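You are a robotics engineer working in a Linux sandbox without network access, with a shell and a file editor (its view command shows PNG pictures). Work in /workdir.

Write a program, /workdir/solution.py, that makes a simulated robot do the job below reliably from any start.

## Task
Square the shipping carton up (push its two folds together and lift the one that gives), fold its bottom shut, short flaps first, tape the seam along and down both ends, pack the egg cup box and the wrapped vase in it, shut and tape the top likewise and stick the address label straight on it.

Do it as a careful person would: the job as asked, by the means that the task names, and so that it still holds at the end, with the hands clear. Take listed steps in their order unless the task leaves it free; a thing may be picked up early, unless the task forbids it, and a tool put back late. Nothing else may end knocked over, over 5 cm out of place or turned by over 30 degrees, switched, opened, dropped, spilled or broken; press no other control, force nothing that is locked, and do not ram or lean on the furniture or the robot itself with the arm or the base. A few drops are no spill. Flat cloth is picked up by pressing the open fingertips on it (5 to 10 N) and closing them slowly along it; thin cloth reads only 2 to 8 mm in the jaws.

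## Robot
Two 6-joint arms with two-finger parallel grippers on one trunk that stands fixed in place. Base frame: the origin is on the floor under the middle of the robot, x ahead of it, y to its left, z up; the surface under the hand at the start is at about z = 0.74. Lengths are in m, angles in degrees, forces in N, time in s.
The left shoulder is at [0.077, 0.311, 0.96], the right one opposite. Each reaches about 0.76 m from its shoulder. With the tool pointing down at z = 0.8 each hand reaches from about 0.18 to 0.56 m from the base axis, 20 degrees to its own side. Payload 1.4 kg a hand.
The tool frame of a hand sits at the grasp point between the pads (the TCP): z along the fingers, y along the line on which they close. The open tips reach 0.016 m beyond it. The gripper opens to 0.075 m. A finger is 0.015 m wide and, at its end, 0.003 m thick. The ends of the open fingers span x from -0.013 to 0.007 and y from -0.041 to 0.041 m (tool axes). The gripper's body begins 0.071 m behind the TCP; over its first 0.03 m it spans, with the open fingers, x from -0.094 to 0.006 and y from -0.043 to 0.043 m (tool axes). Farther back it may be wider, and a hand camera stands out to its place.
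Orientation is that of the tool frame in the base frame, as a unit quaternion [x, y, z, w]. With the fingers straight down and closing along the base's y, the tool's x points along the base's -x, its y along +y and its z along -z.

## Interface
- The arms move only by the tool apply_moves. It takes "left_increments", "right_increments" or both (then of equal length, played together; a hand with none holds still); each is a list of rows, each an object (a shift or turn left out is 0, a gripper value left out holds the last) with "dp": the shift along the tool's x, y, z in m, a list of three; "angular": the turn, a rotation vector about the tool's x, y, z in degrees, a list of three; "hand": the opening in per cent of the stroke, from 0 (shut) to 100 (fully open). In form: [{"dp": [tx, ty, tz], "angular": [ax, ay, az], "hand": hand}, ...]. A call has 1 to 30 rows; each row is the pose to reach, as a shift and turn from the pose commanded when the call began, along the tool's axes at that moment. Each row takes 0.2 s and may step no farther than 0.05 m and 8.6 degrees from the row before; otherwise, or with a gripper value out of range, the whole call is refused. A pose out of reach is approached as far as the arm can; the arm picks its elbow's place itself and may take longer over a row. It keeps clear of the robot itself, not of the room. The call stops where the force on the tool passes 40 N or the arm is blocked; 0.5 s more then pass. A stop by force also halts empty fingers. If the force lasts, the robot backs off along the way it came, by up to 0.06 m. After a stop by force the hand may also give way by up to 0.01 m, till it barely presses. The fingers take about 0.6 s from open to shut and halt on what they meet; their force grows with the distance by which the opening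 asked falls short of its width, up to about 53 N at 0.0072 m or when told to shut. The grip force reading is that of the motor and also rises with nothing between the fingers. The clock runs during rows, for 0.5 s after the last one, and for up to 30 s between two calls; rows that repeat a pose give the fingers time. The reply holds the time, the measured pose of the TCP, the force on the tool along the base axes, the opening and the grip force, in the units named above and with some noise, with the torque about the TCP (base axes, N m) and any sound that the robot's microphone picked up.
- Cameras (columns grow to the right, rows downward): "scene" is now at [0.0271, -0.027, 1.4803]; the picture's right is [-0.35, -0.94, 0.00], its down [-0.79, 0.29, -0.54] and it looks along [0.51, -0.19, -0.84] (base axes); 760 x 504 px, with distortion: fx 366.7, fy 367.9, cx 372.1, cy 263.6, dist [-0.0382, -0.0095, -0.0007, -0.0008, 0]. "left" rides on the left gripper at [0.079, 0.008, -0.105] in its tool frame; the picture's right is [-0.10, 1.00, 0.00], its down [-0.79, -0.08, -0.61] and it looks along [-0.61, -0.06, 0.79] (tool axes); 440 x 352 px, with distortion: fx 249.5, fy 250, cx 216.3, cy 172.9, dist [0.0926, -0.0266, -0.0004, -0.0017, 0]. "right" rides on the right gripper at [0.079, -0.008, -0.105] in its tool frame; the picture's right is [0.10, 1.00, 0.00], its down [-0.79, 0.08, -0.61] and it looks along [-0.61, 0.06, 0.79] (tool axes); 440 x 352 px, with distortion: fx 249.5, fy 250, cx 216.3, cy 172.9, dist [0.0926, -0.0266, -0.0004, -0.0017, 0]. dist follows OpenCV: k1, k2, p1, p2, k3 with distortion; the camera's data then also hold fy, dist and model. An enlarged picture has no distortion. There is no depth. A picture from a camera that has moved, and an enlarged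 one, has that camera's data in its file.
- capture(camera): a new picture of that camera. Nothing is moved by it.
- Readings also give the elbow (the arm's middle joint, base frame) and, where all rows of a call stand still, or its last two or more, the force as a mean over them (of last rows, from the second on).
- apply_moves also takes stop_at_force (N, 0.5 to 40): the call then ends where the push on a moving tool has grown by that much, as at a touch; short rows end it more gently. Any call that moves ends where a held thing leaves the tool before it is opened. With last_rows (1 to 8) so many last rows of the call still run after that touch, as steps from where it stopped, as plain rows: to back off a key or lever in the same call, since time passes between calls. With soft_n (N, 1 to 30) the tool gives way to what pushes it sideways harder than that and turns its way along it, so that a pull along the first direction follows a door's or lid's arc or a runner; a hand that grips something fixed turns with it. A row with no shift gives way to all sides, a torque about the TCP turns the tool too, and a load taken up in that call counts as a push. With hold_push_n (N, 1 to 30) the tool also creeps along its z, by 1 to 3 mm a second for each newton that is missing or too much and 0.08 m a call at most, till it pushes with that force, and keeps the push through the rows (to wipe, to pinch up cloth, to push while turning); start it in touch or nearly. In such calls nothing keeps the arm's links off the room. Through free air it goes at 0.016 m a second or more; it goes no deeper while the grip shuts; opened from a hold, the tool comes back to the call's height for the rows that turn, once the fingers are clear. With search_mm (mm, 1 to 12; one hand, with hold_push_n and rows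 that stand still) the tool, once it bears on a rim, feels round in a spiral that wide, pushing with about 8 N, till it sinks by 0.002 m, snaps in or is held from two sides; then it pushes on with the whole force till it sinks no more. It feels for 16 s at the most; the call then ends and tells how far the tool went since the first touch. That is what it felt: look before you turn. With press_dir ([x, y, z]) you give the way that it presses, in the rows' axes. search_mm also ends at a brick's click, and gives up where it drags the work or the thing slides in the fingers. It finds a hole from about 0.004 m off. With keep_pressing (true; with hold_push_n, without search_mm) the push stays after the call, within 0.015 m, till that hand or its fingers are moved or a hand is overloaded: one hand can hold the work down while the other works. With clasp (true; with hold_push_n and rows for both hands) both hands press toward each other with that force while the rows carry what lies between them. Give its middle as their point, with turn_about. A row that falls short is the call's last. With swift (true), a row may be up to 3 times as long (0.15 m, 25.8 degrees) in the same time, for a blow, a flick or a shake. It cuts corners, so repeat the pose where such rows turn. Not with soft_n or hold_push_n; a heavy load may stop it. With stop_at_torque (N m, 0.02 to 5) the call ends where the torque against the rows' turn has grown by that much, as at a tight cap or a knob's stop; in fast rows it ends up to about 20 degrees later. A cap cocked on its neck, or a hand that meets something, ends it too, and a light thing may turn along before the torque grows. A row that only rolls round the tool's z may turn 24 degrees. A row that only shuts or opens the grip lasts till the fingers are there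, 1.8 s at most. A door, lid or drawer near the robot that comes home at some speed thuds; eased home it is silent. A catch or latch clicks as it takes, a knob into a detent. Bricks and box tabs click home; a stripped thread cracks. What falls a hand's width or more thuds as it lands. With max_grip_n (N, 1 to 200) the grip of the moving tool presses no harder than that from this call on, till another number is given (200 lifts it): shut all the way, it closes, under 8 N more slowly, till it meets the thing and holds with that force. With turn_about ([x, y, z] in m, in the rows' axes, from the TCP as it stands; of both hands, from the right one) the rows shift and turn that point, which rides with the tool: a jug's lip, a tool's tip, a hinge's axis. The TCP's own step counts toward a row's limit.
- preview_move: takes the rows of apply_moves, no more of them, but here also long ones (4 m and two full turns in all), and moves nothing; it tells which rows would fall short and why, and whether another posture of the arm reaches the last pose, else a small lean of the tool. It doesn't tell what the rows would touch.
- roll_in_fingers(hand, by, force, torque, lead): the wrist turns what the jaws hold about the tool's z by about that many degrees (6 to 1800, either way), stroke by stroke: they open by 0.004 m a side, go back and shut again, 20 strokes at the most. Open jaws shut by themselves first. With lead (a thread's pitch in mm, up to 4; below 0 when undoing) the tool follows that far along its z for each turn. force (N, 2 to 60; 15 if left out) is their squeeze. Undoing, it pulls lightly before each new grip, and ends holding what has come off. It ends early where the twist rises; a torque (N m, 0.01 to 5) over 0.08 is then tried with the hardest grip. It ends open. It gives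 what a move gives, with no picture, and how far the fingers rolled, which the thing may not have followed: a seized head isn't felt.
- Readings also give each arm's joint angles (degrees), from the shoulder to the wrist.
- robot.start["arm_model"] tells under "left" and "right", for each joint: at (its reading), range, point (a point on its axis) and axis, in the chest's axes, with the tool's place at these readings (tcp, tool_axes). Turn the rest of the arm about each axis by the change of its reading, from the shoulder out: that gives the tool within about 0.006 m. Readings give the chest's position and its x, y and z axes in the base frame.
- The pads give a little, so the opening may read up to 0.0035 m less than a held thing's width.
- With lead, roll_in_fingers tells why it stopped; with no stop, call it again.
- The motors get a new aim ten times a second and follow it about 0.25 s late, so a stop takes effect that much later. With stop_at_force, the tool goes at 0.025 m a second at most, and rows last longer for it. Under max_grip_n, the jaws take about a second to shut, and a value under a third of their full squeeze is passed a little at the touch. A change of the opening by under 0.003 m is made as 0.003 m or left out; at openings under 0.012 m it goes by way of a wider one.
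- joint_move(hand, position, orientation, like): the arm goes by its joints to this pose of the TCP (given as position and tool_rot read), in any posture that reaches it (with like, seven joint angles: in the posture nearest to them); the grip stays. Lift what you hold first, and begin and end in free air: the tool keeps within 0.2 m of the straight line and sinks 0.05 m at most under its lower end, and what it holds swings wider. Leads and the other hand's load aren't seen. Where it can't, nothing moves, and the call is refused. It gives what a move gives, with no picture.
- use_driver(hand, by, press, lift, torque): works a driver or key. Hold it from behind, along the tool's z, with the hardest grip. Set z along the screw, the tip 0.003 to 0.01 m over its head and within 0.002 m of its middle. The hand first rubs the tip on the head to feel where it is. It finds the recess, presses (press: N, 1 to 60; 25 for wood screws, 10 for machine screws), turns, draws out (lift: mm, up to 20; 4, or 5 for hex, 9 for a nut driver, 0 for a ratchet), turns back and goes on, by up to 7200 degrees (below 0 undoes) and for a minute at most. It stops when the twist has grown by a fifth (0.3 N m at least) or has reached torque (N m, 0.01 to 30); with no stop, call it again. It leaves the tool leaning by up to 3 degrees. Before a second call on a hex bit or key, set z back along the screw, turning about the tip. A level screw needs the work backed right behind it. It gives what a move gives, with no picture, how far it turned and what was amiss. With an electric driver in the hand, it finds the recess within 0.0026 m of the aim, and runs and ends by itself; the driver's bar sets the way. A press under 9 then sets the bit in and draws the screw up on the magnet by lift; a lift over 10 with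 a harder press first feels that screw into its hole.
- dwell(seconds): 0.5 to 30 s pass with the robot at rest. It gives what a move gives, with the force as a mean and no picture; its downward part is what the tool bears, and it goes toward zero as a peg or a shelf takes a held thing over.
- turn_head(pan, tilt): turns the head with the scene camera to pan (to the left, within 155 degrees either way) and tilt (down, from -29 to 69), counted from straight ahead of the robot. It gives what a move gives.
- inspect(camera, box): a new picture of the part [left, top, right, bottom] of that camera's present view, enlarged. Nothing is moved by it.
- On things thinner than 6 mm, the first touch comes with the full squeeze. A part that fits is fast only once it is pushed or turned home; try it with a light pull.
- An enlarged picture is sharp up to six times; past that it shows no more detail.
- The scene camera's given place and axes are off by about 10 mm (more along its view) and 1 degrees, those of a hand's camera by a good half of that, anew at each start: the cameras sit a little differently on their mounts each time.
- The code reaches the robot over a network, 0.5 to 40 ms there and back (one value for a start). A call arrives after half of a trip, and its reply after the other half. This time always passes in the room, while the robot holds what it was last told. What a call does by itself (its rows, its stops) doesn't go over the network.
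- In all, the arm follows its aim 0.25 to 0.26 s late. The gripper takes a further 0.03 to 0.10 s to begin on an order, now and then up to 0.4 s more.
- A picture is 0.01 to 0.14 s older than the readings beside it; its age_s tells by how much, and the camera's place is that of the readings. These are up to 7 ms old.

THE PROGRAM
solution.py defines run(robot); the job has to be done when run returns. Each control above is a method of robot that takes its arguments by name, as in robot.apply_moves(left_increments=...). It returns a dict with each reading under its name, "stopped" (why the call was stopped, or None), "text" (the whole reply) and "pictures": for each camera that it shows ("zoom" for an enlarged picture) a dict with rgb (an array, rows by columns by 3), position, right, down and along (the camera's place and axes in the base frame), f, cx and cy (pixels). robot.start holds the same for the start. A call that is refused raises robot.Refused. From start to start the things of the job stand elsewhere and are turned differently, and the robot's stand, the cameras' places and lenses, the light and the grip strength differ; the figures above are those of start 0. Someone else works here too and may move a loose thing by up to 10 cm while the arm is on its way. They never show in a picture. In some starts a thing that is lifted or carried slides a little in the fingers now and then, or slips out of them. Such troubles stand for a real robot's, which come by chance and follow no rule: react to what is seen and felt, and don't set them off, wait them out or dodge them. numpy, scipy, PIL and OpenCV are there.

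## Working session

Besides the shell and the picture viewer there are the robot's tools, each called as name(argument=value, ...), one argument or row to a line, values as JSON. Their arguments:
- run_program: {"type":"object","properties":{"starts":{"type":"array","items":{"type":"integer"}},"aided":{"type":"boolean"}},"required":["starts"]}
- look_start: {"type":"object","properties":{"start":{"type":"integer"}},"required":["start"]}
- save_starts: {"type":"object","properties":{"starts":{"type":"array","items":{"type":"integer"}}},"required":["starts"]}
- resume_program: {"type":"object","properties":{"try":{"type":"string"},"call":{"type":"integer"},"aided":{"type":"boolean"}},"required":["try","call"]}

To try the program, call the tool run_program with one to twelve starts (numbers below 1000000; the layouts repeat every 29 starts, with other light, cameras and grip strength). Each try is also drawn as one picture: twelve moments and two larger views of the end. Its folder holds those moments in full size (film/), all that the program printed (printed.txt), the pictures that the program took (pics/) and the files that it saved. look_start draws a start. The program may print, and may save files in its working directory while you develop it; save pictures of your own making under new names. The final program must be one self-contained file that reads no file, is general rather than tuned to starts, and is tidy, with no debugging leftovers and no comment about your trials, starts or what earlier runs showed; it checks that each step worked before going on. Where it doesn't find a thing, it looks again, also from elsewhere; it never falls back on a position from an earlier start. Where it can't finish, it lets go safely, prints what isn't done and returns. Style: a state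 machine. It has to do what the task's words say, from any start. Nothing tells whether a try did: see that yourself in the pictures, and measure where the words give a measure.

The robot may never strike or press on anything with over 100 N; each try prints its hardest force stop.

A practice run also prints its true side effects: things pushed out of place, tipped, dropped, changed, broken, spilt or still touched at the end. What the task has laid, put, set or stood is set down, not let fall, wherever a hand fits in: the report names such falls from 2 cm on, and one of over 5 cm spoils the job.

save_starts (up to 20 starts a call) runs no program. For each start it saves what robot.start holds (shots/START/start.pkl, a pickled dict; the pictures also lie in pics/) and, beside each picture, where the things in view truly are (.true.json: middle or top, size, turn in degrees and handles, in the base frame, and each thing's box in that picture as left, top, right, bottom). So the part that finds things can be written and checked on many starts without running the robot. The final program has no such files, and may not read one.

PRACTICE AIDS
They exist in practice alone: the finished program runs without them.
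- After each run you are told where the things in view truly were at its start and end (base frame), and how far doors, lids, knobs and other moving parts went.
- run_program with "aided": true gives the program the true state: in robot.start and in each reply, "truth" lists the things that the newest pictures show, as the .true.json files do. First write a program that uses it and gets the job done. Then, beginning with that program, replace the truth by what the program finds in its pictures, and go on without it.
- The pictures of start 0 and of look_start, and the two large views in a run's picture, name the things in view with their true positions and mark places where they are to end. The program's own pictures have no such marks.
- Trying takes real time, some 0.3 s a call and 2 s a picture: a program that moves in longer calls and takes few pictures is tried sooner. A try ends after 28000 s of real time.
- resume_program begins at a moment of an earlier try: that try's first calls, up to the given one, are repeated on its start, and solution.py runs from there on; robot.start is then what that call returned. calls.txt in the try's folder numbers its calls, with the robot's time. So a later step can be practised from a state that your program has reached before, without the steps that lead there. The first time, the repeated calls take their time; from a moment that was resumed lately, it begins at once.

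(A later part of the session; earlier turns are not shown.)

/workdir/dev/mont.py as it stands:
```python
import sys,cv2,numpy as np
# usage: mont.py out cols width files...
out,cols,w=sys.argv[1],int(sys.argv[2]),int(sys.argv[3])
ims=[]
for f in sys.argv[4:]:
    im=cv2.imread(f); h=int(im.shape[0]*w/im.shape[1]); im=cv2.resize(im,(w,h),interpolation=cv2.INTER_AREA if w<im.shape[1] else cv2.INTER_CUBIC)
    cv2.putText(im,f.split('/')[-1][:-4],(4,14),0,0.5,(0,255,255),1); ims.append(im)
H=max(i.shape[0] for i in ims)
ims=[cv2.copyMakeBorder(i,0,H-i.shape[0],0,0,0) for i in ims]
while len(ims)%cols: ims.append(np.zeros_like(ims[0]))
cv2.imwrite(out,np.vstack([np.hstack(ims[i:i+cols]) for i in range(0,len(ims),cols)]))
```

run_program(
  starts=[1017,1160,1166,1167,1169,1170,1172,1173],
  aided=true,
)

```text
start 1017: the program ran to its end; ended at 1061 s after 753 calls; force stops 0; side effects: none; picture: runs/133_start1017/film.png
truly, at the start (base frame, m): shipping carton middle [0.52, 0.07, 0.742], turned -92.0 degrees; egg cup box middle [0.456, 0.312, 0.763], turned -47.0 degrees; shipping carton inside top [0.473, 0.071, 0.813], turned -92.0 degrees; wrapped vase middle [0.638, 0.286, 0.762], turned -44.0 degrees; address label middle [0.46, -0.285, 0.815], turned -66.0 degrees; shipping carton back bottom flap middle [0.426, -0.067, 0.751], turned to 0.0 degrees (shut 90.0, open 0.0); shipping carton left bottom flap middle [0.436, 0.103, 0.748], turned to 0.0 degrees (shut 90.0, open 0.0); shipping carton back wall middle [0.515, -0.07, 0.751], turned to 178.0 degrees (shut 90.0, open 0.0); shipping carton front bottom flap middle [0.431, 0.073, 0.742], turned to 0.0 degrees (shut 90.0, open 0.0); label feeder middle [0.484, -0.274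, 0.777], turned -66.0 degrees; shipping carton left wall middle [0.521, 0.1, 0.748], turned to 2.0 degrees (shut 90.0, open 0.0); shipping carton back top flap middle [0.604, -0.073, 0.751], turned to 0.0 degrees (shut 90.0, open 0.0); shipping carton left top flap middle [0.606, 0.097, 0.748], turned to 0.0 degrees (shut 90.0, open 0.0); shipping carton front top flap middle [0.609, 0.067, 0.742], turned to 0.0 degrees (shut 90.0, open 0.0)
truly, at the end (base frame, m): shipping carton middle [0.478, -0.046, 0.795], turned -161.0 degrees; egg cup box middle [0.45, 0.049, 0.77], turned 21.0 degrees; shipping carton inside top [0.455, 0.022, 0.748], turned -161.0 degrees; wrapped vase middle [0.467, -0.017, 0.769], turned 19.0 degrees; address label middle [0.459, 0.007, 0.851], turned -71.0 degrees; label feeder middle [0.484, -0.274, 0.777], turned -66.0 degrees; shipping carton back wall middle [0.431, 0.09, 0.795], turned to 90.3 degrees (shut 90.0, open 0.0); shipping carton back top flap middle [0.442, 0.056, 0.848], turned to 90.1 degrees (shut 90.0, open 0.0); shipping carton right top flap middle [0.392, 0.0, 0.844], turned to 89.9 degrees (shut 90.0, open 0.0); shipping carton left top flap middle [0.517, 0.044, 0.844], turned to 89.9 degrees (shut 90.0, open 0.0); shipping carton front top flap middle [0.467, -0.012, 0.848], turned to 90.2 degrees (shut 90.0, open 0.0); shipping carton right wall middle [0.358, -0.012, 0.795], turned to 89.7 degrees (shut 90.0, open 0.0); shipping carton back bottom flap middle [0.442, 0.056, 0.742], turned to 90.0 degrees (shut 90.0, open 0.0); shipping carton left wall middle [0.551, 0.056, 0.795], turned to 89.7 degrees (shut 90.0, open 0.0); shipping carton right bottom flap middle [0.392, 0.0, 0.745], turned to 89.7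 degrees (shut 90.0, open 0.0); shipping carton left bottom flap middle [0.517, 0.044, 0.745], turned to 89.7 degrees (shut 90.0, open 0.0)
truly, parts that move: shipping carton back bottom flap turns from 90 (shut) to 0 (open) degrees: 0 at the start, -15.4 to 90.4 on the way, 90 at the end; shipping carton left bottom flap turns from 90 (shut) to 0 (open) degrees: 0 at the start, -0.1 to 150.3 on the way, 89.7 at the end; shipping carton back wall turns from 90 (shut) to 0 (open) degrees: 178 at the start, 45 to 178 on the way, 90.3 at the end; shipping carton front bottom flap turns from 90 (shut) to 0 (open) degrees: 0 at the start, -0.5 to 90.4 on the way, 90 at the end; shipping carton left wall turns from 90 (shut) to 0 (open) degrees: 2 at the start, 2 to 135.1 on the way, 89.7 at the end; shipping carton back top flap turns from 90 (shut) to 0 (open) degrees: 0 at the start, -0.8 to 90.4 on the way, 90.1 at the end; shipping carton left top flap turns from 90 (shut) to 0 (open) degrees: 0 at the start, -2 to 134.9 on the way, 89.9 at the end; shipping carton front top flap turns from 90 (shut) to 0 (open) degrees: 0 at the start, -0.8 to 90.3 on the way, 90.2 at the end
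  ~ 368 heard: snap
  ! 483 the left forearm leant on something, up to 5 N
  ! 484 the left forearm leant on something, up to 5 N
  ~ 642 heard: snap, rip
  ~ 646 heard: snap, rip
  ~ 653 heard: snap
 SURVEY@0 CLEAR@39 CLEAR@62 DRAW_IN@84 OPEN_UP@101 SQUARE@123 SQUARE@149 STAND_UP@152 FOLD_SHORT@169 FOLD_LONG@203 REACH_GUN@237 REACH_GUN@253 REACH_GUN@267 REACH_GUN@281 TAKE_GUN@287 SET_GUN@307 TAPE_UP@322 TAPE_ALONG@332 TAPE_OVER@348 TAPE_DOWN@355 CUT_TAPE@364 CHECK_TAPE@370 LAY_GUN@380 TURN_OVER@393 TURN_OVER@423 FETCH2@427 PACK2@444 FETCH2@458 PACK2@475 FETCH2@487 FOLD_SHORT2@493 FOLD_LONG2@526 REACH_GUN2@565 TAKE_GUN2@571 SET_GUN2@587 TAPE_UP2@602 TAPE_ALONG2@613 TAPE_OVER2@629 TAPE_DOWN2@637 CUT_TAPE2@644 CHECK_TAPE2@648 LAY_GUN2@658 TAKE_LABEL2@672 STICK_LABEL2@710 RUB_LABEL2@730 TIDY2@745 -> DONE 750 1864s bb=90 bt=90 fb=90 ft=90 lb=89 lt=89 lw=89 rb=89 rt=89 front [0.478, -0.046, 0.795] -161/90
label [ 1. 16. 56.] 0 []

start 1160: the program ran to its end; ended at 1036 s after 772 calls; force stops 0; side effects: none; picture: runs/133_start1160/film.png
truly, at the start (base frame, m): egg cup box middle [0.435, 0.176, 0.763], turned -57.0 degrees; shipping carton inside top [0.372, 0.001, 0.813], turned -100.0 degrees; wrapped vase middle [0.605, 0.137, 0.762], turned 7.0 degrees; address label middle [0.317, -0.351, 0.815], turned -76.0 degrees; shipping carton back bottom flap middle [0.305, -0.129, 0.751], turned to 0.0 degrees (shut 90.0, open 0.0); shipping carton front bottom flap middle [0.331, 0.008, 0.742], turned to 0.0 degrees (shut 90.0, open 0.0); shipping carton back wall middle [0.393, -0.146, 0.751], turned to 178.0 degrees (shut 90.0, open 0.0); shipping carton left bottom flap middle [0.34, 0.037, 0.748], turned to 0.0 degrees (shut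 90.0, open 0.0); shipping carton left wall middle [0.424, 0.022, 0.748], turned to 2.0 degrees (shut 90.0, open 0.0); shipping carton back top flap middle [0.48, -0.162, 0.751], turned to 0.0 degrees (shut 90.0, open 0.0); label feeder middle [0.342, -0.344, 0.777], turned -76.0 degrees; shipping carton front top flap middle [0.506, -0.024, 0.742], turned to 0.0 degrees (shut 90.0, open 0.0); shipping carton left top flap middle [0.507, 0.006, 0.748], turned to 0.0 degrees (shut 90.0, open 0.0)
truly, at the end (base frame, m): shipping carton middle [0.481, -0.048, 0.795], turned -159.0 degrees; egg cup box middle [0.45, 0.046, 0.77], turned 23.0 degrees; wrapped vase middle [0.471, -0.021, 0.769], turned 20.0 degrees; address label middle [0.461, 0.002, 0.85], turned -69.0 degrees; label feeder middle [0.342, -0.345, 0.777], turned -76.0 degrees; red tape gun middle [0.586, -0.423, 0.769], turned 113.0 degrees; shipping carton back wall middle [0.428, 0.085, 0.795], turned to 90.5 degrees (shut 90.0, open 0.0); shipping carton back top flap middle [0.441, 0.052, 0.848], turned to 90.2 degrees (shut 90.0, open 0.0); shipping carton right top flap middle [0.393, -0.005, 0.844], turned to 89.9 degrees (shut 90.0, open 0.0); shipping carton left top flap middle [0.516, 0.043, 0.844], turned to 89.9 degrees (shut 90.0, open 0.0); shipping carton right wall middle [0.36, -0.018, 0.795], turned to 89.5 degrees (shut 90.0, open 0.0); shipping carton front top flap middle [0.468, -0.015, 0.848], turned to 90.2 degrees (shut 90.0, open 0.0); shipping carton left wall middle [0.549, 0.056, 0.795], turned to 89.5 degrees (shut 90.0, open 0.0); shipping carton right bottom flap middle [0.393, -0.005, 0.745], turned to 89.7 degrees (shut 90.0, open 0.0)
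truly, parts that move: shipping carton back bottom flap turns from 90 (shut) to 0 (open) degrees: 0 at the start, -14.5 to 90.4 on the way, 90 at the end; shipping carton front bottom flap turns from 90 (shut) to 0 (open) degrees: 0 at the start, -1.8 to 90.4 on the way, 90 at the end; shipping carton back wall turns from 90 (shut) to 0 (open) degrees: 178 at the start, 45 to 178 on the way, 90.5 at the end; shipping carton left bottom flap turns from 90 (shut) to 0 (open) degrees: 0 at the start, 0 to 150.5 on the way, 89.7 at the end; shipping carton left wall turns from 90 (shut) to 0 (open) degrees: 2 at the start, 2 to 135 on the way, 89.5 at the end; shipping carton back top flap turns from 90 (shut) to 0 (open) degrees: 0 at the start, -0.4 to 90.3 on the way, 90.2 at the end; shipping carton front top flap turns from 90 (shut) to 0 (open) degrees: 0 at the start, -1.6 to 90.3 on the way, 90.2 at the end; shipping carton left top flap turns from 90 (shut) to 0 (open) degrees: 0 at the start, -1.1 to 134.8 on the way, 89.9 at the end
  ~ 349 heard: snap
Trouble while trying to pick up a ware: the move was stopped: stopped in row 5 (left hand): the held thing left the tool; the commanded pose is now the measured one.
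  ! 494 the left forearm leant on something, up to 5 N
  ! 495 the left forearm leant on something, up to 5 N
  ~ 658 heard: snap, rip
  ~ 664 heard: snap
 SURVEY@0 CLEAR@39 CLEAR@66 DRAW_IN@87 OPEN_UP@105 SQUARE@126 SQUARE@153 STAND_UP@156 FOLD_SHORT@173 FOLD_LONG@210 REACH_GUN@247 REACH_GUN@262 TAKE_GUN@268 SET_GUN@285 TAPE_UP@300 TAPE_ALONG@310 TAPE_OVER@327 TAPE_DOWN@336 CUT_TAPE@345 CHECK_TAPE@351 LAY_GUN@361 TURN_OVER@375 TURN_OVER@405 FETCH2@409 FETCH2@432 PACK2@454 FETCH2@468 PACK2@484 FETCH2@499 FOLD_SHORT2@505 FOLD_LONG2@539 REACH_GUN2@578 TAKE_GUN2@584 SET_GUN2@601 TAPE_UP2@617 TAPE_ALONG2@626 TAPE_OVER2@643 TAPE_DOWN2@652 CUT_TAPE2@660 CHECK_TAPE2@666 LAY_GUN2@676 TAKE_LABEL2@688 STICK_LABEL2@728 RUB_LABEL2@748 TIDY2@764 -> DONE 769 1753s bb=90 bt=90 fb=90 ft=90 lb=89 lt=89 lw=89 rb=89 rt=89 front [0.481, -0.048, 0.795] -159/90
label [ 0. 18. 55.] 0 []

start 1166: the program ran to its end; ended at 1040 s after 760 calls; force stops 0; side effects: none; picture: runs/133_start1166/film.png
truly, at the start (base frame, m): shipping carton middle [0.53, 0.029, 0.742], turned -95.0 degrees; egg cup box middle [0.386, 0.19, 0.763], turned 121.0 degrees; shipping carton inside top [0.483, 0.034, 0.813], turned -95.0 degrees; wrapped vase middle [0.583, 0.255, 0.762], turned 35.0 degrees; address label middle [0.345, -0.354, 0.815], turned -78.0 degrees; shipping carton back bottom flap middle [0.429, -0.102, 0.751], turned to 0.0 degrees (shut 90.0, open 0.0); shipping carton left bottom flap middle [0.448, 0.067, 0.748], turned to 0.0 degrees (shut 90.0, open 0.0); shipping carton front bottom flap middle [0.442, 0.037, 0.742], turned to 0.0 degrees (shut 90.0, open 0.0); shipping carton back wall middle [0.518, -0.11, 0.751], turned to 178.0 degrees (shut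 90.0, open 0.0); label feeder middle [0.371, -0.349, 0.777], turned -78.0 degrees; shipping carton left wall middle [0.533, 0.059, 0.748], turned to 2.0 degrees (shut 90.0, open 0.0); shipping carton back top flap middle [0.606, -0.118, 0.751], turned to 0.0 degrees (shut 90.0, open 0.0); shipping carton left top flap middle [0.618, 0.052, 0.748], turned to 0.0 degrees (shut 90.0, open 0.0); shipping carton front top flap middle [0.619, 0.021, 0.742], turned to 0.0 degrees (shut 90.0, open 0.0)
truly, at the end (base frame, m): shipping carton middle [0.477, -0.044, 0.795], turned -160.0 degrees; egg cup box middle [0.446, 0.052, 0.77], turned -160.0 degrees; shipping carton inside top [0.453, 0.024, 0.748], turned -160.0 degrees; wrapped vase middle [0.466, -0.014, 0.769], turned 18.0 degrees; address label middle [0.458, 0.006, 0.851], turned -70.0 degrees; label feeder middle [0.371, -0.349, 0.777], turned -78.0 degrees; shipping carton back wall middle [0.428, 0.091, 0.795], turned to 90.2 degrees (shut 90.0, open 0.0); shipping carton back top flap middle [0.44, 0.058, 0.848], turned to 90.1 degrees (shut 90.0, open 0.0); shipping carton right top flap middle [0.39, 0.001, 0.844], turned to 89.9 degrees (shut 90.0, open 0.0); shipping carton left top flap middle [0.515, 0.046, 0.844], turned to 89.9 degrees (shut 90.0, open 0.0); red tape gun middle [0.651, -0.427, 0.769], turned 68.0 degrees; shipping carton front top flap middle [0.465, -0.01, 0.848], turned to 90.3 degrees (shut 90.0, open 0.0); shipping carton right wall middle [0.356, -0.011, 0.795], turned to 89.8 degrees (shut 90.0, open 0.0); shipping carton back bottom flap middle [0.44, 0.058, 0.742], turned to 90.0 degrees (shut 90.0, open 0.0); shipping carton left wall middle [0.548, 0.058, 0.795], turned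 to 89.8 degrees (shut 90.0, open 0.0); shipping carton right bottom flap middle [0.39, 0.001, 0.745], turned to 89.7 degrees (shut 90.0, open 0.0)
truly, parts that move: shipping carton back bottom flap turns from 90 (shut) to 0 (open) degrees: 0 at the start, -15.2 to 90.4 on the way, 90 at the end; shipping carton left bottom flap turns from 90 (shut) to 0 (open) degrees: 0 at the start, 0 to 150.5 on the way, 89.7 at the end; shipping carton front bottom flap turns from 90 (shut) to 0 (open) degrees: 0 at the start, -1.2 to 90.4 on the way, 90 at the end; shipping carton back wall turns from 90 (shut) to 0 (open) degrees: 178 at the start, 45 to 178 on the way, 90.2 at the end; shipping carton left wall turns from 90 (shut) to 0 (open) degrees: 2 at the start, 2 to 135.1 on the way, 89.8 at the end; shipping carton back top flap turns from 90 (shut) to 0 (open) degrees: 0 at the start, -0.7 to 90.4 on the way, 90.1 at the end; shipping carton left top flap turns from 90 (shut) to 0 (open) degrees: 0 at the start, -2 to 134.9 on the way, 89.9 at the end; shipping carton front top flap turns from 90 (shut) to 0 (open) degrees: 0 at the start, -2 to 90.3 on the way, 90.3 at the end
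  ~ 330 heard: snap
  ! 448 the left forearm leant on something, up to 4 N
  ! 449 the left forearm leant on something, up to 5 N
  ~ 647 heard: snap, rip
  ~ 653 heard: snap
 SURVEY@0 CLEAR@39 CLEAR@64 DRAW_IN@84 OPEN_UP@102 SQUARE@124 SQUARE@151 STAND_UP@154 FOLD_SHORT@170 FOLD_LONG@205 REACH_GUN@241 TAKE_GUN@247 SET_GUN@265 TAPE_UP@280 TAPE_ALONG@292 TAPE_OVER@309 TAPE_DOWN@317 CUT_TAPE@326 CHECK_TAPE@332 LAY_GUN@342 TURN_OVER@356 TURN_OVER@385 FETCH2@389 PACK2@409 FETCH2@423 PACK2@439 FETCH2@452 FOLD_SHORT2@458 FOLD_LONG2@493 FOLD_LONG2@533 REACH_GUN2@573 TAKE_GUN2@579 SET_GUN2@595 TAPE_UP2@610 TAPE_ALONG2@619 TAPE_OVER2@634 TAPE_DOWN2@641 CUT_TAPE2@649 CHECK_TAPE2@655 LAY_GUN2@665 TAKE_LABEL2@679 STICK_LABEL2@717 RUB_LABEL2@737 TIDY2@752 -> DONE 757 1878s bb=90 bt=90 fb=90 ft=90 lb=89 lt=89 lw=89 rb=89 rt=89 front [0.477, -0.044, 0.795] -160/90
label [ 0. 18. 56.] 0 []

start 1167: the program ran to its end; ended at 1118 s after 818 calls; force stops 0; side effects: none; picture: runs/133_start1167/film.png
truly, at the start (base frame, m): shipping carton middle [0.503, 0.104, 0.742], turned -82.0 degrees; egg cup box middle [0.363, 0.283, 0.763], turned 3.0 degrees; shipping carton inside top [0.457, 0.098, 0.813], turned -82.0 degrees; wrapped vase middle [0.539, 0.334, 0.762], turned -61.0 degrees; address label middle [0.383, -0.276, 0.815], turned -101.0 degrees; shipping carton back bottom flap middle [0.435, -0.047, 0.751], turned to 0.0 degrees (shut 90.0, open 0.0); shipping carton front bottom flap middle [0.415, 0.092, 0.742], turned to 0.0 degrees (shut 90.0, open 0.0); label feeder middle [0.408, -0.281, 0.777], turned -101.0 degrees; shipping carton left bottom flap middle [0.415, 0.122, 0.748], turned to 0.0 degrees (shut 90.0, open 0.0); shipping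 carton back wall middle [0.523, -0.034, 0.751], turned to 178.0 degrees (shut 90.0, open 0.0); shipping carton left wall middle [0.499, 0.134, 0.748], turned to 2.0 degrees (shut 90.0, open 0.0); shipping carton back top flap middle [0.611, -0.022, 0.751], turned to 0.0 degrees (shut 90.0, open 0.0)
truly, at the end (base frame, m): shipping carton middle [0.48, -0.045, 0.795], turned -161.0 degrees; egg cup box middle [0.452, 0.05, 0.77], turned 19.0 degrees; address label middle [0.468, 0.007, 0.85], turned -72.0 degrees; label feeder middle [0.408, -0.281, 0.777], turned -101.0 degrees; shipping carton back wall middle [0.434, 0.091, 0.795], turned to 90.3 degrees (shut 90.0, open 0.0); shipping carton back top flap middle [0.445, 0.057, 0.848], turned to 90.1 degrees (shut 90.0, open 0.0); shipping carton right top flap middle [0.394, 0.002, 0.844], turned to 89.9 degrees (shut 90.0, open 0.0); shipping carton left top flap middle [0.52, 0.044, 0.844], turned to 89.9 degrees (shut 90.0, open 0.0); shipping carton front top flap middle [0.469, -0.011, 0.848], turned to 90.2 degrees (shut 90.0, open 0.0); shipping carton right wall middle [0.361, -0.009, 0.795], turned to 89.7 degrees (shut 90.0, open 0.0); shipping carton left wall middle [0.554, 0.056, 0.795], turned to 89.7 degrees (shut 90.0, open 0.0); shipping carton right bottom flap middle [0.394, 0.002, 0.745], turned to 89.7 degrees (shut 90.0, open 0.0); shipping carton left bottom flap middle [0.52, 0.044, 0.745], turned to 89.7 degrees (shut 90.0, open 0.0)
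truly, parts that move: shipping carton back bottom flap turns from 90 (shut) to 0 (open) degrees: 0 at the start, -15.7 to 90.4 on the way, 90 at the end; shipping carton front bottom flap turns from 90 (shut) to 0 (open) degrees: 0 at the start, -1.6 to 90.4 on the way, 90 at the end; shipping carton left bottom flap turns from 90 (shut) to 0 (open) degrees: 0 at the start, 0 to 150.9 on the way, 89.7 at the end; shipping carton back wall turns from 90 (shut) to 0 (open) degrees: 178 at the start, 45 to 178 on the way, 90.3 at the end; shipping carton left wall turns from 90 (shut) to 0 (open) degrees: 2 at the start, 2 to 135.1 on the way, 89.7 at the end; shipping carton back top flap turns from 90 (shut) to 0 (open) degrees: 0 at the start, -2.2 to 90.4 on the way, 90.1 at the end; shipping carton left top flap turns from 90 (shut) to 0 (open) degrees: 0 at the start, -1.3 to 134.9 on the way, 89.9 at the end; shipping carton front top flap turns from 90 (shut) to 0 (open) degrees: 0 at the start, -0.8 to 90.3 on the way, 90.2 at the end
  ! 174 right hand out of reach, approached as far as the arm can: row 1 (row 1: the arm can't take that pose from this posture; short by 0.0 m and 3.0 degrees)
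Trouble while trying to stand the carton up: the right arm is in the robot's own way.
  ~ 424 heard: snap
  ~ 703 heard: snap, rip
  ~ 709 heard: snap
 SURVEY@0 CLEAR@39 CLEAR@62 DRAW_IN@85 OPEN_UP@112 SQUARE@133 SQUARE@159 STAND_UP@162 STAND_UP@182 FOLD_SHORT@186 FOLD_LONG@210 REACH_GUN@247 REACH_GUN@261 REACH_GUN@277 REACH_GUN@291 REACH_GUN@307 REACH_GUN@323 REACH_GUN@338 TAKE_GUN@344 SET_GUN@359 TAPE_UP@376 TAPE_ALONG@386 TAPE_OVER@402 TAPE_DOWN@411 CUT_TAPE@420 CHECK_TAPE@426 LAY_GUN@436 TURN_OVER@451 TURN_OVER@482 FETCH2@486 PACK2@501 FETCH2@514 PACK2@529 FETCH2@542 FOLD_SHORT2@548 FOLD_LONG2@586 REACH_GUN2@624 TAKE_GUN2@630 SET_GUN2@647 TAPE_UP2@662 TAPE_ALONG2@673 TAPE_OVER2@689 TAPE_DOWN2@697 CUT_TAPE2@705 CHECK_TAPE2@711 LAY_GUN2@721 TAKE_LABEL2@736 STICK_LABEL2@774 RUB_LABEL2@794 TIDY2@810 -> DONE 815 1878s bb=90 bt=90 fb=90 ft=90 lb=89 lt=89 lw=89 rb=89 rt=89 front [0.48, -0.045, 0.795] -161/90
label [-5. 19. 55.] -1 []

start 1169: the program ran to its end; ended at 1036 s after 756 calls; force stops 0; side effects: none; picture: runs/133_start1169/film.png
truly, at the start (base frame, m): shipping carton middle [0.442, 0.008, 0.742], turned -73.0 degrees; egg cup box middle [0.359, 0.194, 0.763], turned 15.0 degrees; shipping carton inside top [0.397, -0.006, 0.813], turned -73.0 degrees; wrapped vase middle [0.534, 0.256, 0.762], turned 42.0 degrees; address label middle [0.462, -0.341, 0.815], turned -78.0 degrees; shipping carton back bottom flap middle [0.398, -0.152, 0.751], turned to 0.0 degrees (shut 90.0, open 0.0); shipping carton back wall middle [0.483, -0.126, 0.751], turned to 178.0 degrees (shut 90.0, open 0.0); shipping carton front bottom flap middle [0.357, -0.018, 0.742], turned to 0.0 degrees (shut 90.0, open 0.0); label feeder middle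 [0.487, -0.336, 0.777], turned -78.0 degrees; shipping carton left bottom flap middle [0.352, 0.012, 0.748], turned to 0.0 degrees (shut 90.0, open 0.0); shipping carton back top flap middle [0.568, -0.1, 0.751], turned to 0.0 degrees (shut 90.0, open 0.0); shipping carton left wall middle [0.434, 0.037, 0.748], turned to 2.0 degrees (shut 90.0, open 0.0); shipping carton front top flap middle [0.527, 0.034, 0.742], turned to 0.0 degrees (shut 90.0, open 0.0); shipping carton left top flap middle [0.515, 0.061, 0.748], turned to 0.0 degrees (shut 90.0, open 0.0); red tape gun middle [0.721, -0.372, 0.769], turned 89.0 degrees
truly, at the end (base frame, m): shipping carton middle [0.482, -0.049, 0.795], turned -160.0 degrees; egg cup box middle [0.45, 0.044, 0.77], turned 20.0 degrees; wrapped vase middle [0.469, -0.022, 0.769], turned 18.0 degrees; address label middle [0.466, -0.001, 0.85], turned -71.0 degrees; label feeder middle [0.488, -0.336, 0.777], turned -78.0 degrees; shipping carton back wall middle [0.433, 0.086, 0.795], turned to 90.4 degrees (shut 90.0, open 0.0); shipping carton back top flap middle [0.445, 0.052, 0.848], turned to 90.1 degrees (shut 90.0, open 0.0); shipping carton right top flap middle [0.395, -0.004, 0.844], turned to 89.9 degrees (shut 90.0, open 0.0); shipping carton right wall middle [0.361, -0.016, 0.795], turned to 89.6 degrees (shut 90.0, open 0.0); shipping carton front top flap middle [0.47, -0.016, 0.848], turned to 90.2 degrees (shut 90.0, open 0.0); shipping carton left top flap middle [0.52, 0.04, 0.844], turned to 89.9 degrees (shut 90.0, open 0.0); shipping carton left wall middle [0.553, 0.053, 0.795], turned to 89.6 degrees (shut 90.0, open 0.0); shipping carton right bottom flap middle [0.395, -0.004, 0.745], turned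 to 89.7 degrees (shut 90.0, open 0.0); red tape gun middle [0.711, -0.381, 0.769], turned 86.0 degrees
truly, parts that move: shipping carton back bottom flap turns from 90 (shut) to 0 (open) degrees: 0 at the start, -15.6 to 90.4 on the way, 90 at the end; shipping carton back wall turns from 90 (shut) to 0 (open) degrees: 178 at the start, 45 to 178 on the way, 90.4 at the end; shipping carton front bottom flap turns from 90 (shut) to 0 (open) degrees: 0 at the start, -1.4 to 90.4 on the way, 90 at the end; shipping carton left bottom flap turns from 90 (shut) to 0 (open) degrees: 0 at the start, 0 to 150.5 on the way, 89.7 at the end; shipping carton back top flap turns from 90 (shut) to 0 (open) degrees: 0 at the start, -1.3 to 90.3 on the way, 90.1 at the end; shipping carton left wall turns from 90 (shut) to 0 (open) degrees: 2 at the start, 2 to 135.1 on the way, 89.6 at the end; shipping carton front top flap turns from 90 (shut) to 0 (open) degrees: 0 at the start, -0.5 to 90.3 on the way, 90.2 at the end; shipping carton left top flap turns from 90 (shut) to 0 (open) degrees: 0 at the start, -1.3 to 135 on the way, 89.9 at the end
  ~ 366 heard: snap
  ! 485 the left forearm leant on something, up to 5 N
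  ! 486 the left forearm leant on something, up to 5 N
  ~ 642 heard: snap, rip
  ~ 648 heard: snap
 SURVEY@0 CLEAR@39 CLEAR@63 DRAW_IN@85 OPEN_UP@115 SQUARE@137 SQUARE@165 STAND_UP@168 FOLD_SHORT@184 FOLD_LONG@221 REACH_GUN@256 REACH_GUN@270 REACH_GUN@283 TAKE_GUN@289 SET_GUN@304 TAPE_UP@320 TAPE_ALONG@329 TAPE_OVER@344 TAPE_DOWN@353 CUT_TAPE@362 CHECK_TAPE@368 LAY_GUN@378 TURN_OVER@393 TURN_OVER@424 FETCH2@428 PACK2@445 FETCH2@459 PACK2@476 FETCH2@489 FOLD_SHORT2@495 FOLD_LONG2@529 REACH_GUN2@567 TAKE_GUN2@573 SET_GUN2@588 TAPE_UP2@601 TAPE_ALONG2@612 TAPE_OVER2@628 TAPE_DOWN2@636 CUT_TAPE2@644 CHECK_TAPE2@650 LAY_GUN2@660 TAKE_LABEL2@675 STICK_LABEL2@713 RUB_LABEL2@733 TIDY2@748 -> DONE 753 1833s bb=90 bt=90 fb=90 ft=90 lb=89 lt=89 lw=89 rb=89 rt=89 front [0.482, -0.049, 0.795] -160/90
label [-2. 21. 55.] -1 []

start 1170: the program ran to its end; ended at 995 s after 718 calls; force stops 0; side effects: none; picture: runs/133_start1170/film.png
truly, at the start (base frame, m): shipping carton middle [0.451, 0.056, 0.742], turned -88.0 degrees; egg cup box middle [0.449, 0.23, 0.763], turned -111.0 degrees; shipping carton inside top [0.404, 0.054, 0.813], turned -88.0 degrees; wrapped vase middle [0.597, 0.264, 0.762], turned -113.0 degrees; address label middle [0.416, -0.272, 0.815], turned -106.0 degrees; shipping carton back bottom flap middle [0.368, -0.087, 0.751], turned to 0.0 degrees (shut 90.0, open 0.0); shipping carton front bottom flap middle [0.362, 0.053, 0.742], turned to 0.0 degrees (shut 90.0, open 0.0); shipping carton left bottom flap middle [0.365, 0.083, 0.748], turned to 0.0 degrees (shut 90.0, open 0.0); shipping carton back wall middle [0.457, -0.084, 0.751], turned to 178.0 degrees (shut 90.0, open 0.0); shipping carton left wall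 middle [0.45, 0.086, 0.748], turned to 2.0 degrees (shut 90.0, open 0.0); label feeder middle [0.441, -0.279, 0.777], turned -106.0 degrees; shipping carton back top flap middle [0.545, -0.08, 0.751], turned to 0.0 degrees (shut 90.0, open 0.0); shipping carton front top flap middle [0.54, 0.06, 0.742], turned to 0.0 degrees (shut 90.0, open 0.0); shipping carton left top flap middle [0.535, 0.089, 0.748], turned to 0.0 degrees (shut 90.0, open 0.0)
truly, at the end (base frame, m): shipping carton middle [0.481, -0.048, 0.795], turned -159.0 degrees; egg cup box middle [0.445, 0.044, 0.77], turned -159.0 degrees; wrapped vase middle [0.468, -0.021, 0.769], turned -163.0 degrees; address label middle [0.462, 0.001, 0.85], turned -70.0 degrees; label feeder middle [0.441, -0.279, 0.777], turned -106.0 degrees; shipping carton back wall middle [0.428, 0.086, 0.795], turned to 90.6 degrees (shut 90.0, open 0.0); shipping carton back top flap middle [0.441, 0.052, 0.848], turned to 90.1 degrees (shut 90.0, open 0.0); shipping carton right top flap middle [0.392, -0.004, 0.844], turned to 89.9 degrees (shut 90.0, open 0.0); shipping carton left top flap middle [0.516, 0.042, 0.844], turned to 89.9 degrees (shut 90.0, open 0.0); shipping carton right wall middle [0.359, -0.017, 0.795], turned to 89.4 degrees (shut 90.0, open 0.0); shipping carton front top flap middle [0.468, -0.015, 0.848], turned to 90.3 degrees (shut 90.0, open 0.0); shipping carton left wall middle [0.55, 0.055, 0.795], turned to 89.4 degrees (shut 90.0, open 0.0); shipping carton right bottom flap middle [0.392, -0.004, 0.745], turned to 89.7 degrees (shut 90.0, open 0.0); shipping carton left bottom flap middle [0.516, 0.042, 0.745], turned to 89.7 degrees (shut 90.0, open 0.0)
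truly, parts that move: shipping carton back bottom flap turns from 90 (shut) to 0 (open) degrees: 0 at the start, -15.6 to 90.4 on the way, 90 at the end; shipping carton front bottom flap turns from 90 (shut) to 0 (open) degrees: 0 at the start, -1.5 to 90.3 on the way, 90 at the end; shipping carton left bottom flap turns from 90 (shut) to 0 (open) degrees: 0 at the start, 0 to 148.4 on the way, 89.7 at the end; shipping carton back wall turns from 90 (shut) to 0 (open) degrees: 178 at the start, 45 to 178 on the way, 90.6 at the end; shipping carton left wall turns from 90 (shut) to 0 (open) degrees: 2 at the start, 2 to 135 on the way, 89.4 at the end; shipping carton back top flap turns from 90 (shut) to 0 (open) degrees: 0 at the start, -1.7 to 90.4 on the way, 90.1 at the end; shipping carton front top flap turns from 90 (shut) to 0 (open) degrees: 0 at the start, -0.5 to 90.3 on the way, 90.3 at the end; shipping carton left top flap turns from 90 (shut) to 0 (open) degrees: 0 at the start, -1.9 to 137.1 on the way, 89.9 at the end
  ~ 339 heard: snap
  ~ 607 heard: snap, rip
  ~ 613 heard: snap
 SURVEY@0 CLEAR@39 CLEAR@62 DRAW_IN@87 OPEN_UP@104 SQUARE@126 SQUARE@153 STAND_UP@156 FOLD_SHORT@172 FOLD_LONG@209 REACH_GUN@245 REACH_GUN@258 TAKE_GUN@264 SET_GUN@279 TAPE_UP@292 TAPE_ALONG@302 TAPE_OVER@319 TAPE_DOWN@326 CUT_TAPE@335 CHECK_TAPE@341 LAY_GUN@351 TURN_OVER@366 TURN_OVER@397 FETCH2@401 PACK2@419 FETCH2@432 PACK2@447 FETCH2@459 FOLD_SHORT2@465 FOLD_LONG2@499 REACH_GUN2@534 TAKE_GUN2@540 SET_GUN2@556 TAPE_UP2@570 TAPE_ALONG2@579 TAPE_OVER2@594 TAPE_DOWN2@601 CUT_TAPE2@609 CHECK_TAPE2@615 LAY_GUN2@625 TAKE_LABEL2@639 STICK_LABEL2@676 RUB_LABEL2@695 TIDY2@710 -> DONE 715 1676s bb=90 bt=90 fb=90 ft=90 lb=89 lt=89 lw=89 rb=89 rt=89 front [0.481, -0.048, 0.795] -159/90
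label [-1. 19. 55.] -1 []

start 1172: the program ran to its end; ended at 1072 s after 787 calls; force stops 0; side effects: none; picture: runs/133_start1172/film.png
truly, at the start (base frame, m): egg cup box middle [0.532, 0.284, 0.763], turned -112.0 degrees; shipping carton inside top [0.451, 0.061, 0.813], turned -104.0 degrees; wrapped vase middle [0.643, 0.234, 0.762], turned -83.0 degrees; address label middle [0.393, -0.257, 0.815], turned -117.0 degrees; shipping carton back bottom flap middle [0.378, -0.065, 0.751], turned to 0.0 degrees (shut 90.0, open 0.0); shipping carton front bottom flap middle [0.411, 0.071, 0.742], turned to 0.0 degrees (shut 90.0, open 0.0); shipping carton back wall middle [0.464, -0.086, 0.751], turned to 178.0 degrees (shut 90.0, open 0.0); shipping carton left bottom flap middle [0.421, 0.099, 0.748], turned to 0.0 degrees (shut 90.0, open 0.0); label feeder middle [0.416, -0.269, 0.777], turned -117.0 degrees; shipping carton left wall middle [0.504, 0.079, 0.748], turned to 2.0 degrees (shut 90.0, open 0.0); shipping carton back top flap middle [0.55, -0.107, 0.751], turned to 0.0 degrees (shut 90.0, open 0.0); shipping carton front top flap middle [0.583, 0.029, 0.742], turned to 0.0 degrees (shut 90.0, open 0.0); shipping carton left top flap middle [0.587, 0.06, 0.748], turned to 0.0 degrees (shut 90.0, open 0.0)
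truly, at the end (base frame, m): shipping carton middle [0.479, -0.049, 0.795], turned -161.0 degrees; egg cup box middle [0.445, 0.045, 0.77], turned -160.0 degrees; wrapped vase middle [0.473, -0.018, 0.769], turned -161.0 degrees; address label middle [0.459, 0.002, 0.85], turned -71.0 degrees; label feeder middle [0.416, -0.269, 0.777], turned -117.0 degrees; shipping carton back wall middle [0.431, 0.087, 0.795], turned to 90.5 degrees (shut 90.0, open 0.0); shipping carton back top flap middle [0.443, 0.053, 0.848], turned to 90.2 degrees (shut 90.0, open 0.0); shipping carton right top flap middle [0.393, -0.002, 0.844], turned to 90.0 degrees (shut 90.0, open 0.0); shipping carton left top flap middle [0.518, 0.041, 0.844], turned to 90.0 degrees (shut 90.0, open 0.0); shipping carton front top flap middle [0.468, -0.015, 0.848], turned to 90.3 degrees (shut 90.0, open 0.0); shipping carton right wall middle [0.359, -0.014, 0.795], turned to 89.5 degrees (shut 90.0, open 0.0); shipping carton back bottom flap middle [0.443, 0.053, 0.742], turned to 90.0 degrees (shut 90.0, open 0.0); shipping carton left wall middle [0.552, 0.053, 0.795], turned to 89.5 degrees (shut 90.0, open 0.0); shipping carton right bottom flap middle [0.393, -0.002, 0.745], turned to 89.7 degrees (shut 90.0, open 0.0); shipping carton left bottom flap middle [0.518, 0.041, 0.745], turned to 89.7 degrees (shut 90.0, open 0.0)
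truly, parts that move: shipping carton back bottom flap turns from 90 (shut) to 0 (open) degrees: 0 at the start, -15.8 to 90.4 on the way, 90 at the end; shipping carton front bottom flap turns from 90 (shut) to 0 (open) degrees: 0 at the start, -1.1 to 90.4 on the way, 90 at the end; shipping carton back wall turns from 90 (shut) to 0 (open) degrees: 178 at the start, 45 to 178 on the way, 90.5 at the end; shipping carton left bottom flap turns from 90 (shut) to 0 (open) degrees: 0 at the start, 0 to 150.2 on the way, 89.7 at the end; shipping carton left wall turns from 90 (shut) to 0 (open) degrees: 2 at the start, 2 to 135.1 on the way, 89.5 at the end; shipping carton back top flap turns from 90 (shut) to 0 (open) degrees: 0 at the start, -2.4 to 90.3 on the way, 90.2 at the end; shipping carton front top flap turns from 90 (shut) to 0 (open) degrees: 0 at the start, -0.8 to 90.3 on the way, 90.3 at the end; shipping carton left top flap turns from 90 (shut) to 0 (open) degrees: 0 at the start, -1.3 to 137 on the way, 90 at the end
Trouble while trying to move the wares out of the way: the move was stopped: stopped in row 4 (left hand): the held thing left the tool; the commanded pose is now the measured one.
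  ~ 360 heard: snap
Trouble while trying to pick up a ware: the egg cup box is not in the hand.
  ! 498 the left forearm leant on something, up to 4 N
  ! 499 the left forearm leant on something, up to 4 N
  ~ 648 heard: snap, rip
  ~ 652 heard: snap, rip
  ~ 659 heard: snap
 SURVEY@0 CLEAR@39 CLEAR@62 CLEAR@84 DRAW_IN@93 OPEN_UP@111 SQUARE@133 SQUARE@157 STAND_UP@160 FOLD_SHORT@177 FOLD_LONG@200 REACH_GUN@237 REACH_GUN@252 REACH_GUN@265 REACH_GUN@281 TAKE_GUN@287 SET_GUN@303 TAPE_UP@317 TAPE_ALONG@326 TAPE_OVER@341 TAPE_DOWN@347 CUT_TAPE@356 CHECK_TAPE@362 LAY_GUN@372 TURN_OVER@385 TURN_OVER@415 FETCH2@419 PACK2@434 FETCH2@449 FETCH2@468 PACK2@488 FETCH2@502 FOLD_SHORT2@508 FOLD_LONG2@545 REACH_GUN2@581 TAKE_GUN2@587 SET_GUN2@602 TAPE_UP2@614 TAPE_ALONG2@623 TAPE_OVER2@637 TAPE_DOWN2@643 CUT_TAPE2@650 CHECK_TAPE2@654 LAY_GUN2@664 TAKE_LABEL2@679 STICK_LABEL2@716 RUB_LABEL2@735 TIDY2@750 TIDY2@765 TIDY2@779 -> DONE 784 1777s bb=90 bt=90 fb=90 ft=90 lb=89 lt=90 lw=89 rb=89 rt=90 front [0.479, -0.049, 0.795] -161/90
label [ 2. 18. 55.] 0 []

start 1173: the program ran to its end; ended at 960 s after 693 calls; force stops 0; side effects: none; picture: runs/133_start1173/film.png
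truly, at the start (base frame, m): shipping carton middle [0.454, 0.047, 0.742], turned -70.0 degrees; egg cup box middle [0.405, 0.304, 0.763], turned 102.0 degrees; shipping carton inside top [0.41, 0.031, 0.813], turned -70.0 degrees; wrapped vase middle [0.529, 0.33, 0.762], turned -139.0 degrees; address label middle [0.433, -0.294, 0.815], turned -88.0 degrees; shipping carton left bottom flap middle [0.364, 0.046, 0.748], turned to 0.0 degrees (shut 90.0, open 0.0); shipping carton left wall middle [0.444, 0.075, 0.748], turned to 2.0 degrees (shut 90.0, open 0.0); shipping carton front bottom flap middle [0.37, 0.017, 0.742], turned to 0.0 degrees (shut 90.0, open 0.0); shipping carton back bottom flap middle [0.418, -0.115, 0.751], turned to 0.0 degrees (shut 90.0, open 0.0); shipping carton left top flap middle [0.524, 0.104, 0.748], turned to 0.0 degrees (shut 90.0, open 0.0); shipping carton front top flap middle [0.537, 0.077, 0.742], turned to 0.0 degrees (shut 90.0, open 0.0); shipping carton back wall middle [0.501, -0.085, 0.751], turned to 178.0 degrees (shut 90.0, open 0.0); label feeder middle [0.459, -0.293, 0.777], turned -88.0 degrees; shipping carton back top flap middle [0.585, -0.055, 0.751], turned to 0.0 degrees (shut 90.0, open 0.0); leaflet middle [0.74, 0.176, 0.873], turned -88.0 degrees
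truly, at the end (base frame, m): shipping carton middle [0.472, -0.05, 0.795], turned -162.0 degrees; egg cup box middle [0.445, 0.046, 0.77], turned -162.0 degrees; shipping carton inside top [0.45, 0.018, 0.748], turned -162.0 degrees; wrapped vase middle [0.464, -0.02, 0.769], turned -164.0 degrees; address label middle [0.454, 0.004, 0.85], turned -73.0 degrees; label feeder middle [0.459, -0.293, 0.777], turned -88.0 degrees; shipping carton back wall middle [0.428, 0.087, 0.795], turned to 90.3 degrees (shut 90.0, open 0.0); shipping carton back top flap middle [0.439, 0.053, 0.848], turned to 90.1 degrees (shut 90.0, open 0.0); shipping carton right top flap middle [0.387, -0.002, 0.844], turned to 89.9 degrees (shut 90.0, open 0.0); shipping carton front top flap middle [0.461, -0.016, 0.848], turned to 90.2 degrees (shut 90.0, open 0.0); shipping carton left top flap middle [0.513, 0.039, 0.844], turned to 89.9 degrees (shut 90.0, open 0.0); shipping carton right wall middle [0.353, -0.013, 0.795], turned to 89.7 degrees (shut 90.0, open 0.0); shipping carton back bottom flap middle [0.439, 0.053, 0.742], turned to 90.0 degrees (shut 90.0, open 0.0); red tape gun middle [0.661, -0.305, 0.769], turned 73.0 degrees; shipping carton left wall middle [0.547, 0.05, 0.795], turned to 89.7 degrees (shut 90.0, open 0.0); shipping carton right bottom flap middle [0.387, -0.002, 0.745], turned to 89.7 degrees (shut 90.0, open 0.0)
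truly, parts that move: shipping carton left bottom flap turns from 90 (shut) to 0 (open) degrees: 0 at the start, 0 to 149.5 on the way, 89.7 at the end; shipping carton left wall turns from 90 (shut) to 0 (open) degrees: 2 at the start, 2 to 135 on the way, 89.7 at the end; shipping carton front bottom flap turns from 90 (shut) to 0 (open) degrees: 0 at the start, -0.6 to 90.4 on the way, 90 at the end; shipping carton back bottom flap turns from 90 (shut) to 0 (open) degrees: 0 at the start, -16.6 to 90.4 on the way, 90 at the end; shipping carton left top flap turns from 90 (shut) to 0 (open) degrees: 0 at the start, -1 to 134.9 on the way, 89.9 at the end; shipping carton front top flap turns from 90 (shut) to 0 (open) degrees: 0 at the start, -0.4 to 90.3 on the way, 90.2 at the end; shipping carton back wall turns from 90 (shut) to 0 (open) degrees: 178 at the start, 45 to 178 on the way, 90.3 at the end; shipping carton back top flap turns from 90 (shut) to 0 (open) degrees: 0 at the start, -1.4 to 90.4 on the way, 90.1 at the end
  ~ 304 heard: snap
  ~ 583 heard: snap, rip
  ~ 589 heard: snap
 SURVEY@0 CLEAR@39 CLEAR@62 DRAW_IN@81 OPEN_UP@97 SQUARE@118 SQUARE@144 STAND_UP@147 FOLD_SHORT@163 FOLD_LONG@186 REACH_GUN@220 TAKE_GUN@226 SET_GUN@242 TAPE_UP@259 TAPE_ALONG@268 TAPE_OVER@284 TAPE_DOWN@291 CUT_TAPE@300 CHECK_TAPE@306 LAY_GUN@316 TURN_OVER@330 TURN_OVER@361 FETCH2@365 PACK2@380 FETCH2@394 PACK2@412 FETCH2@425 FOLD_SHORT2@431 FOLD_LONG2@467 REACH_GUN2@504 TAKE_GUN2@510 SET_GUN2@528 TAPE_UP2@546 TAPE_ALONG2@555 TAPE_OVER2@570 TAPE_DOWN2@577 CUT_TAPE2@585 CHECK_TAPE2@591 LAY_GUN2@601 TAKE_LABEL2@616 STICK_LABEL2@651 RUB_LABEL2@670 TIDY2@685 -> DONE 690 1729s bb=90 bt=90 fb=90 ft=90 lb=89 lt=89 lw=89 rb=89 rt=89 front [0.472, -0.05, 0.795] -162/90
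label [ 1. 15. 55.] -1 []
```

```bash
cd /workdir; ls runs/133_start1160 | head -50 | tr '\n' ' '; python3 dev/mont.py tmp/c.png 4 400 $(for s in 1017 1160 1166 1167 1169 1170 1172 1173; do ls runs/133_start$s/s*_end.png | tail -1; done); grep -n "def lay_in" -B2 -A48 dev/src/50_wares.py; grep -n -i "leant" runs/133_start1160/texts.txt | cut -c1-400
```

```text
calls.txt ck039_CLEAR_47.6.state ck066_CLEAR_75.2.state ck087_DRAW_IN_102.4.state ck105_OPEN_UP_121.7.state ck126_SQUARE_149.6.state ck153_SQUARE_216.6.state ck156_STAND_UP_218.1.state ck173_FOLD_SHORT_244.8.state ck210_FOLD_LONG_305.3.state ck247_REACH_GUN_360.1.state ck262_REACH_GUN_382.5.state ck268_TAKE_GUN_388.8.state ck285_SET_GUN_412.9.state ck300_TAPE_UP_429.4.state ck310_TAPE_ALONG_437.9.state ck327_TAPE_OVER_461.7.state ck336_TAPE_DOWN_469.3.state ck345_CUT_TAPE_476.7.state ck351_CHECK_TAPE_482.2.state ck361_LAY_GUN_496.2.state ck375_TURN_OVER_520.1.state ck405_TURN_OVER_568.0.state ck409_FETCH2_569.5.state ck432_FETCH2_591.8.state ck454_PACK2_611.0.state ck468_FETCH2_629.3.state ck484_PACK2_645.0.state ck499_FETCH2_666.9.state ck505_FOLD_SHORT2_670.5.state ck539_FOLD_LONG2_731.0.state ck578_REACH_GUN2_787.8.state ck584_TAKE_GUN2_794.1.state ck601_SET_GUN2_818.4.state ck617_TAPE_UP2_836.2.state ck626_TAPE_ALONG2_844.1.state ck643_TAPE_OVER2_868.2.state ck652_TAPE_DOWN2_876.2.state ck660_CUT_TAPE2_882.8.state ck666_CHECK_TAPE2_888.3.state ck676_LAY_GUN2_903.5.state ck688_TAKE_LABEL2_927.2.state ck728_STICK_LABEL2_976.5.state ck748_RUB_LABEL2_1008.0.state ck764_TIDY2_1028.2.state film film.png log.state pics printed.txt 150-
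151-
152:def lay_in(rig, grasp, box, side):
153-    """Lay the held ware on the carton's floor, along the long wall on this side.
154-
155-    The hand comes upright on the way down: only so does it fit between the short flaps.
156-    """
157-    arm, (_, width, high) = rig.left, grasp.ware.size
158-
159-    def over(up, forward=0):
160-        part = np.clip((0.2 - up) / 0.12, 0, 1)
161-        across = side * part * (0.06 - width / 2 - 0.15 * max(up - 0.025, 0))
162-        return {arm: Goal(box.at(0, across, 0.019 + high / 2 + up),
163-                          rot(box.ex, 11 * side * part) @ aim(box.yaw, 74 + 18 * part + forward))}
164-
165-    rig.fly({arm: Goal([0.38, 0.38, 1.0], aim(box.yaw, 74))}, over(0.215))
166-    rig.settle(arm)
167-    check_held(arm, grasp.ware)
168-    for up in (0.14, 0.08, 0.05, 0.025, 0):
169-        rig.track(over(up), speed=0.08 if up > 0.06 else 0.04)
170-        if arm.lag()[2] < -0.012:
171-            break
172-    if arm.position[2] > TABLE + 0.1:
173-        raise Trouble(f"the {grasp.ware.name} does not go down into the carton")
174-    arm.carry()
175-    rig.move({arm: Goal(arm.aimed() - 0.004 * side * box.ey, width=arm.width + 0.011)}, max_grip_n=200)
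176-    for forward in (0, 5, 8):
177-        rig.move(over(0.05, forward), speed=0.05)
178-        if arm.lag()[2] < 0.009:
179-            break
180-        rig.move(over(up, forward), speed=0.05)
181-    rig.move(over(0.08), over(0.14), over(0.19), speed=0.1)
182-
183-
29:494 the left forearm leant on something, up to 5 N
```

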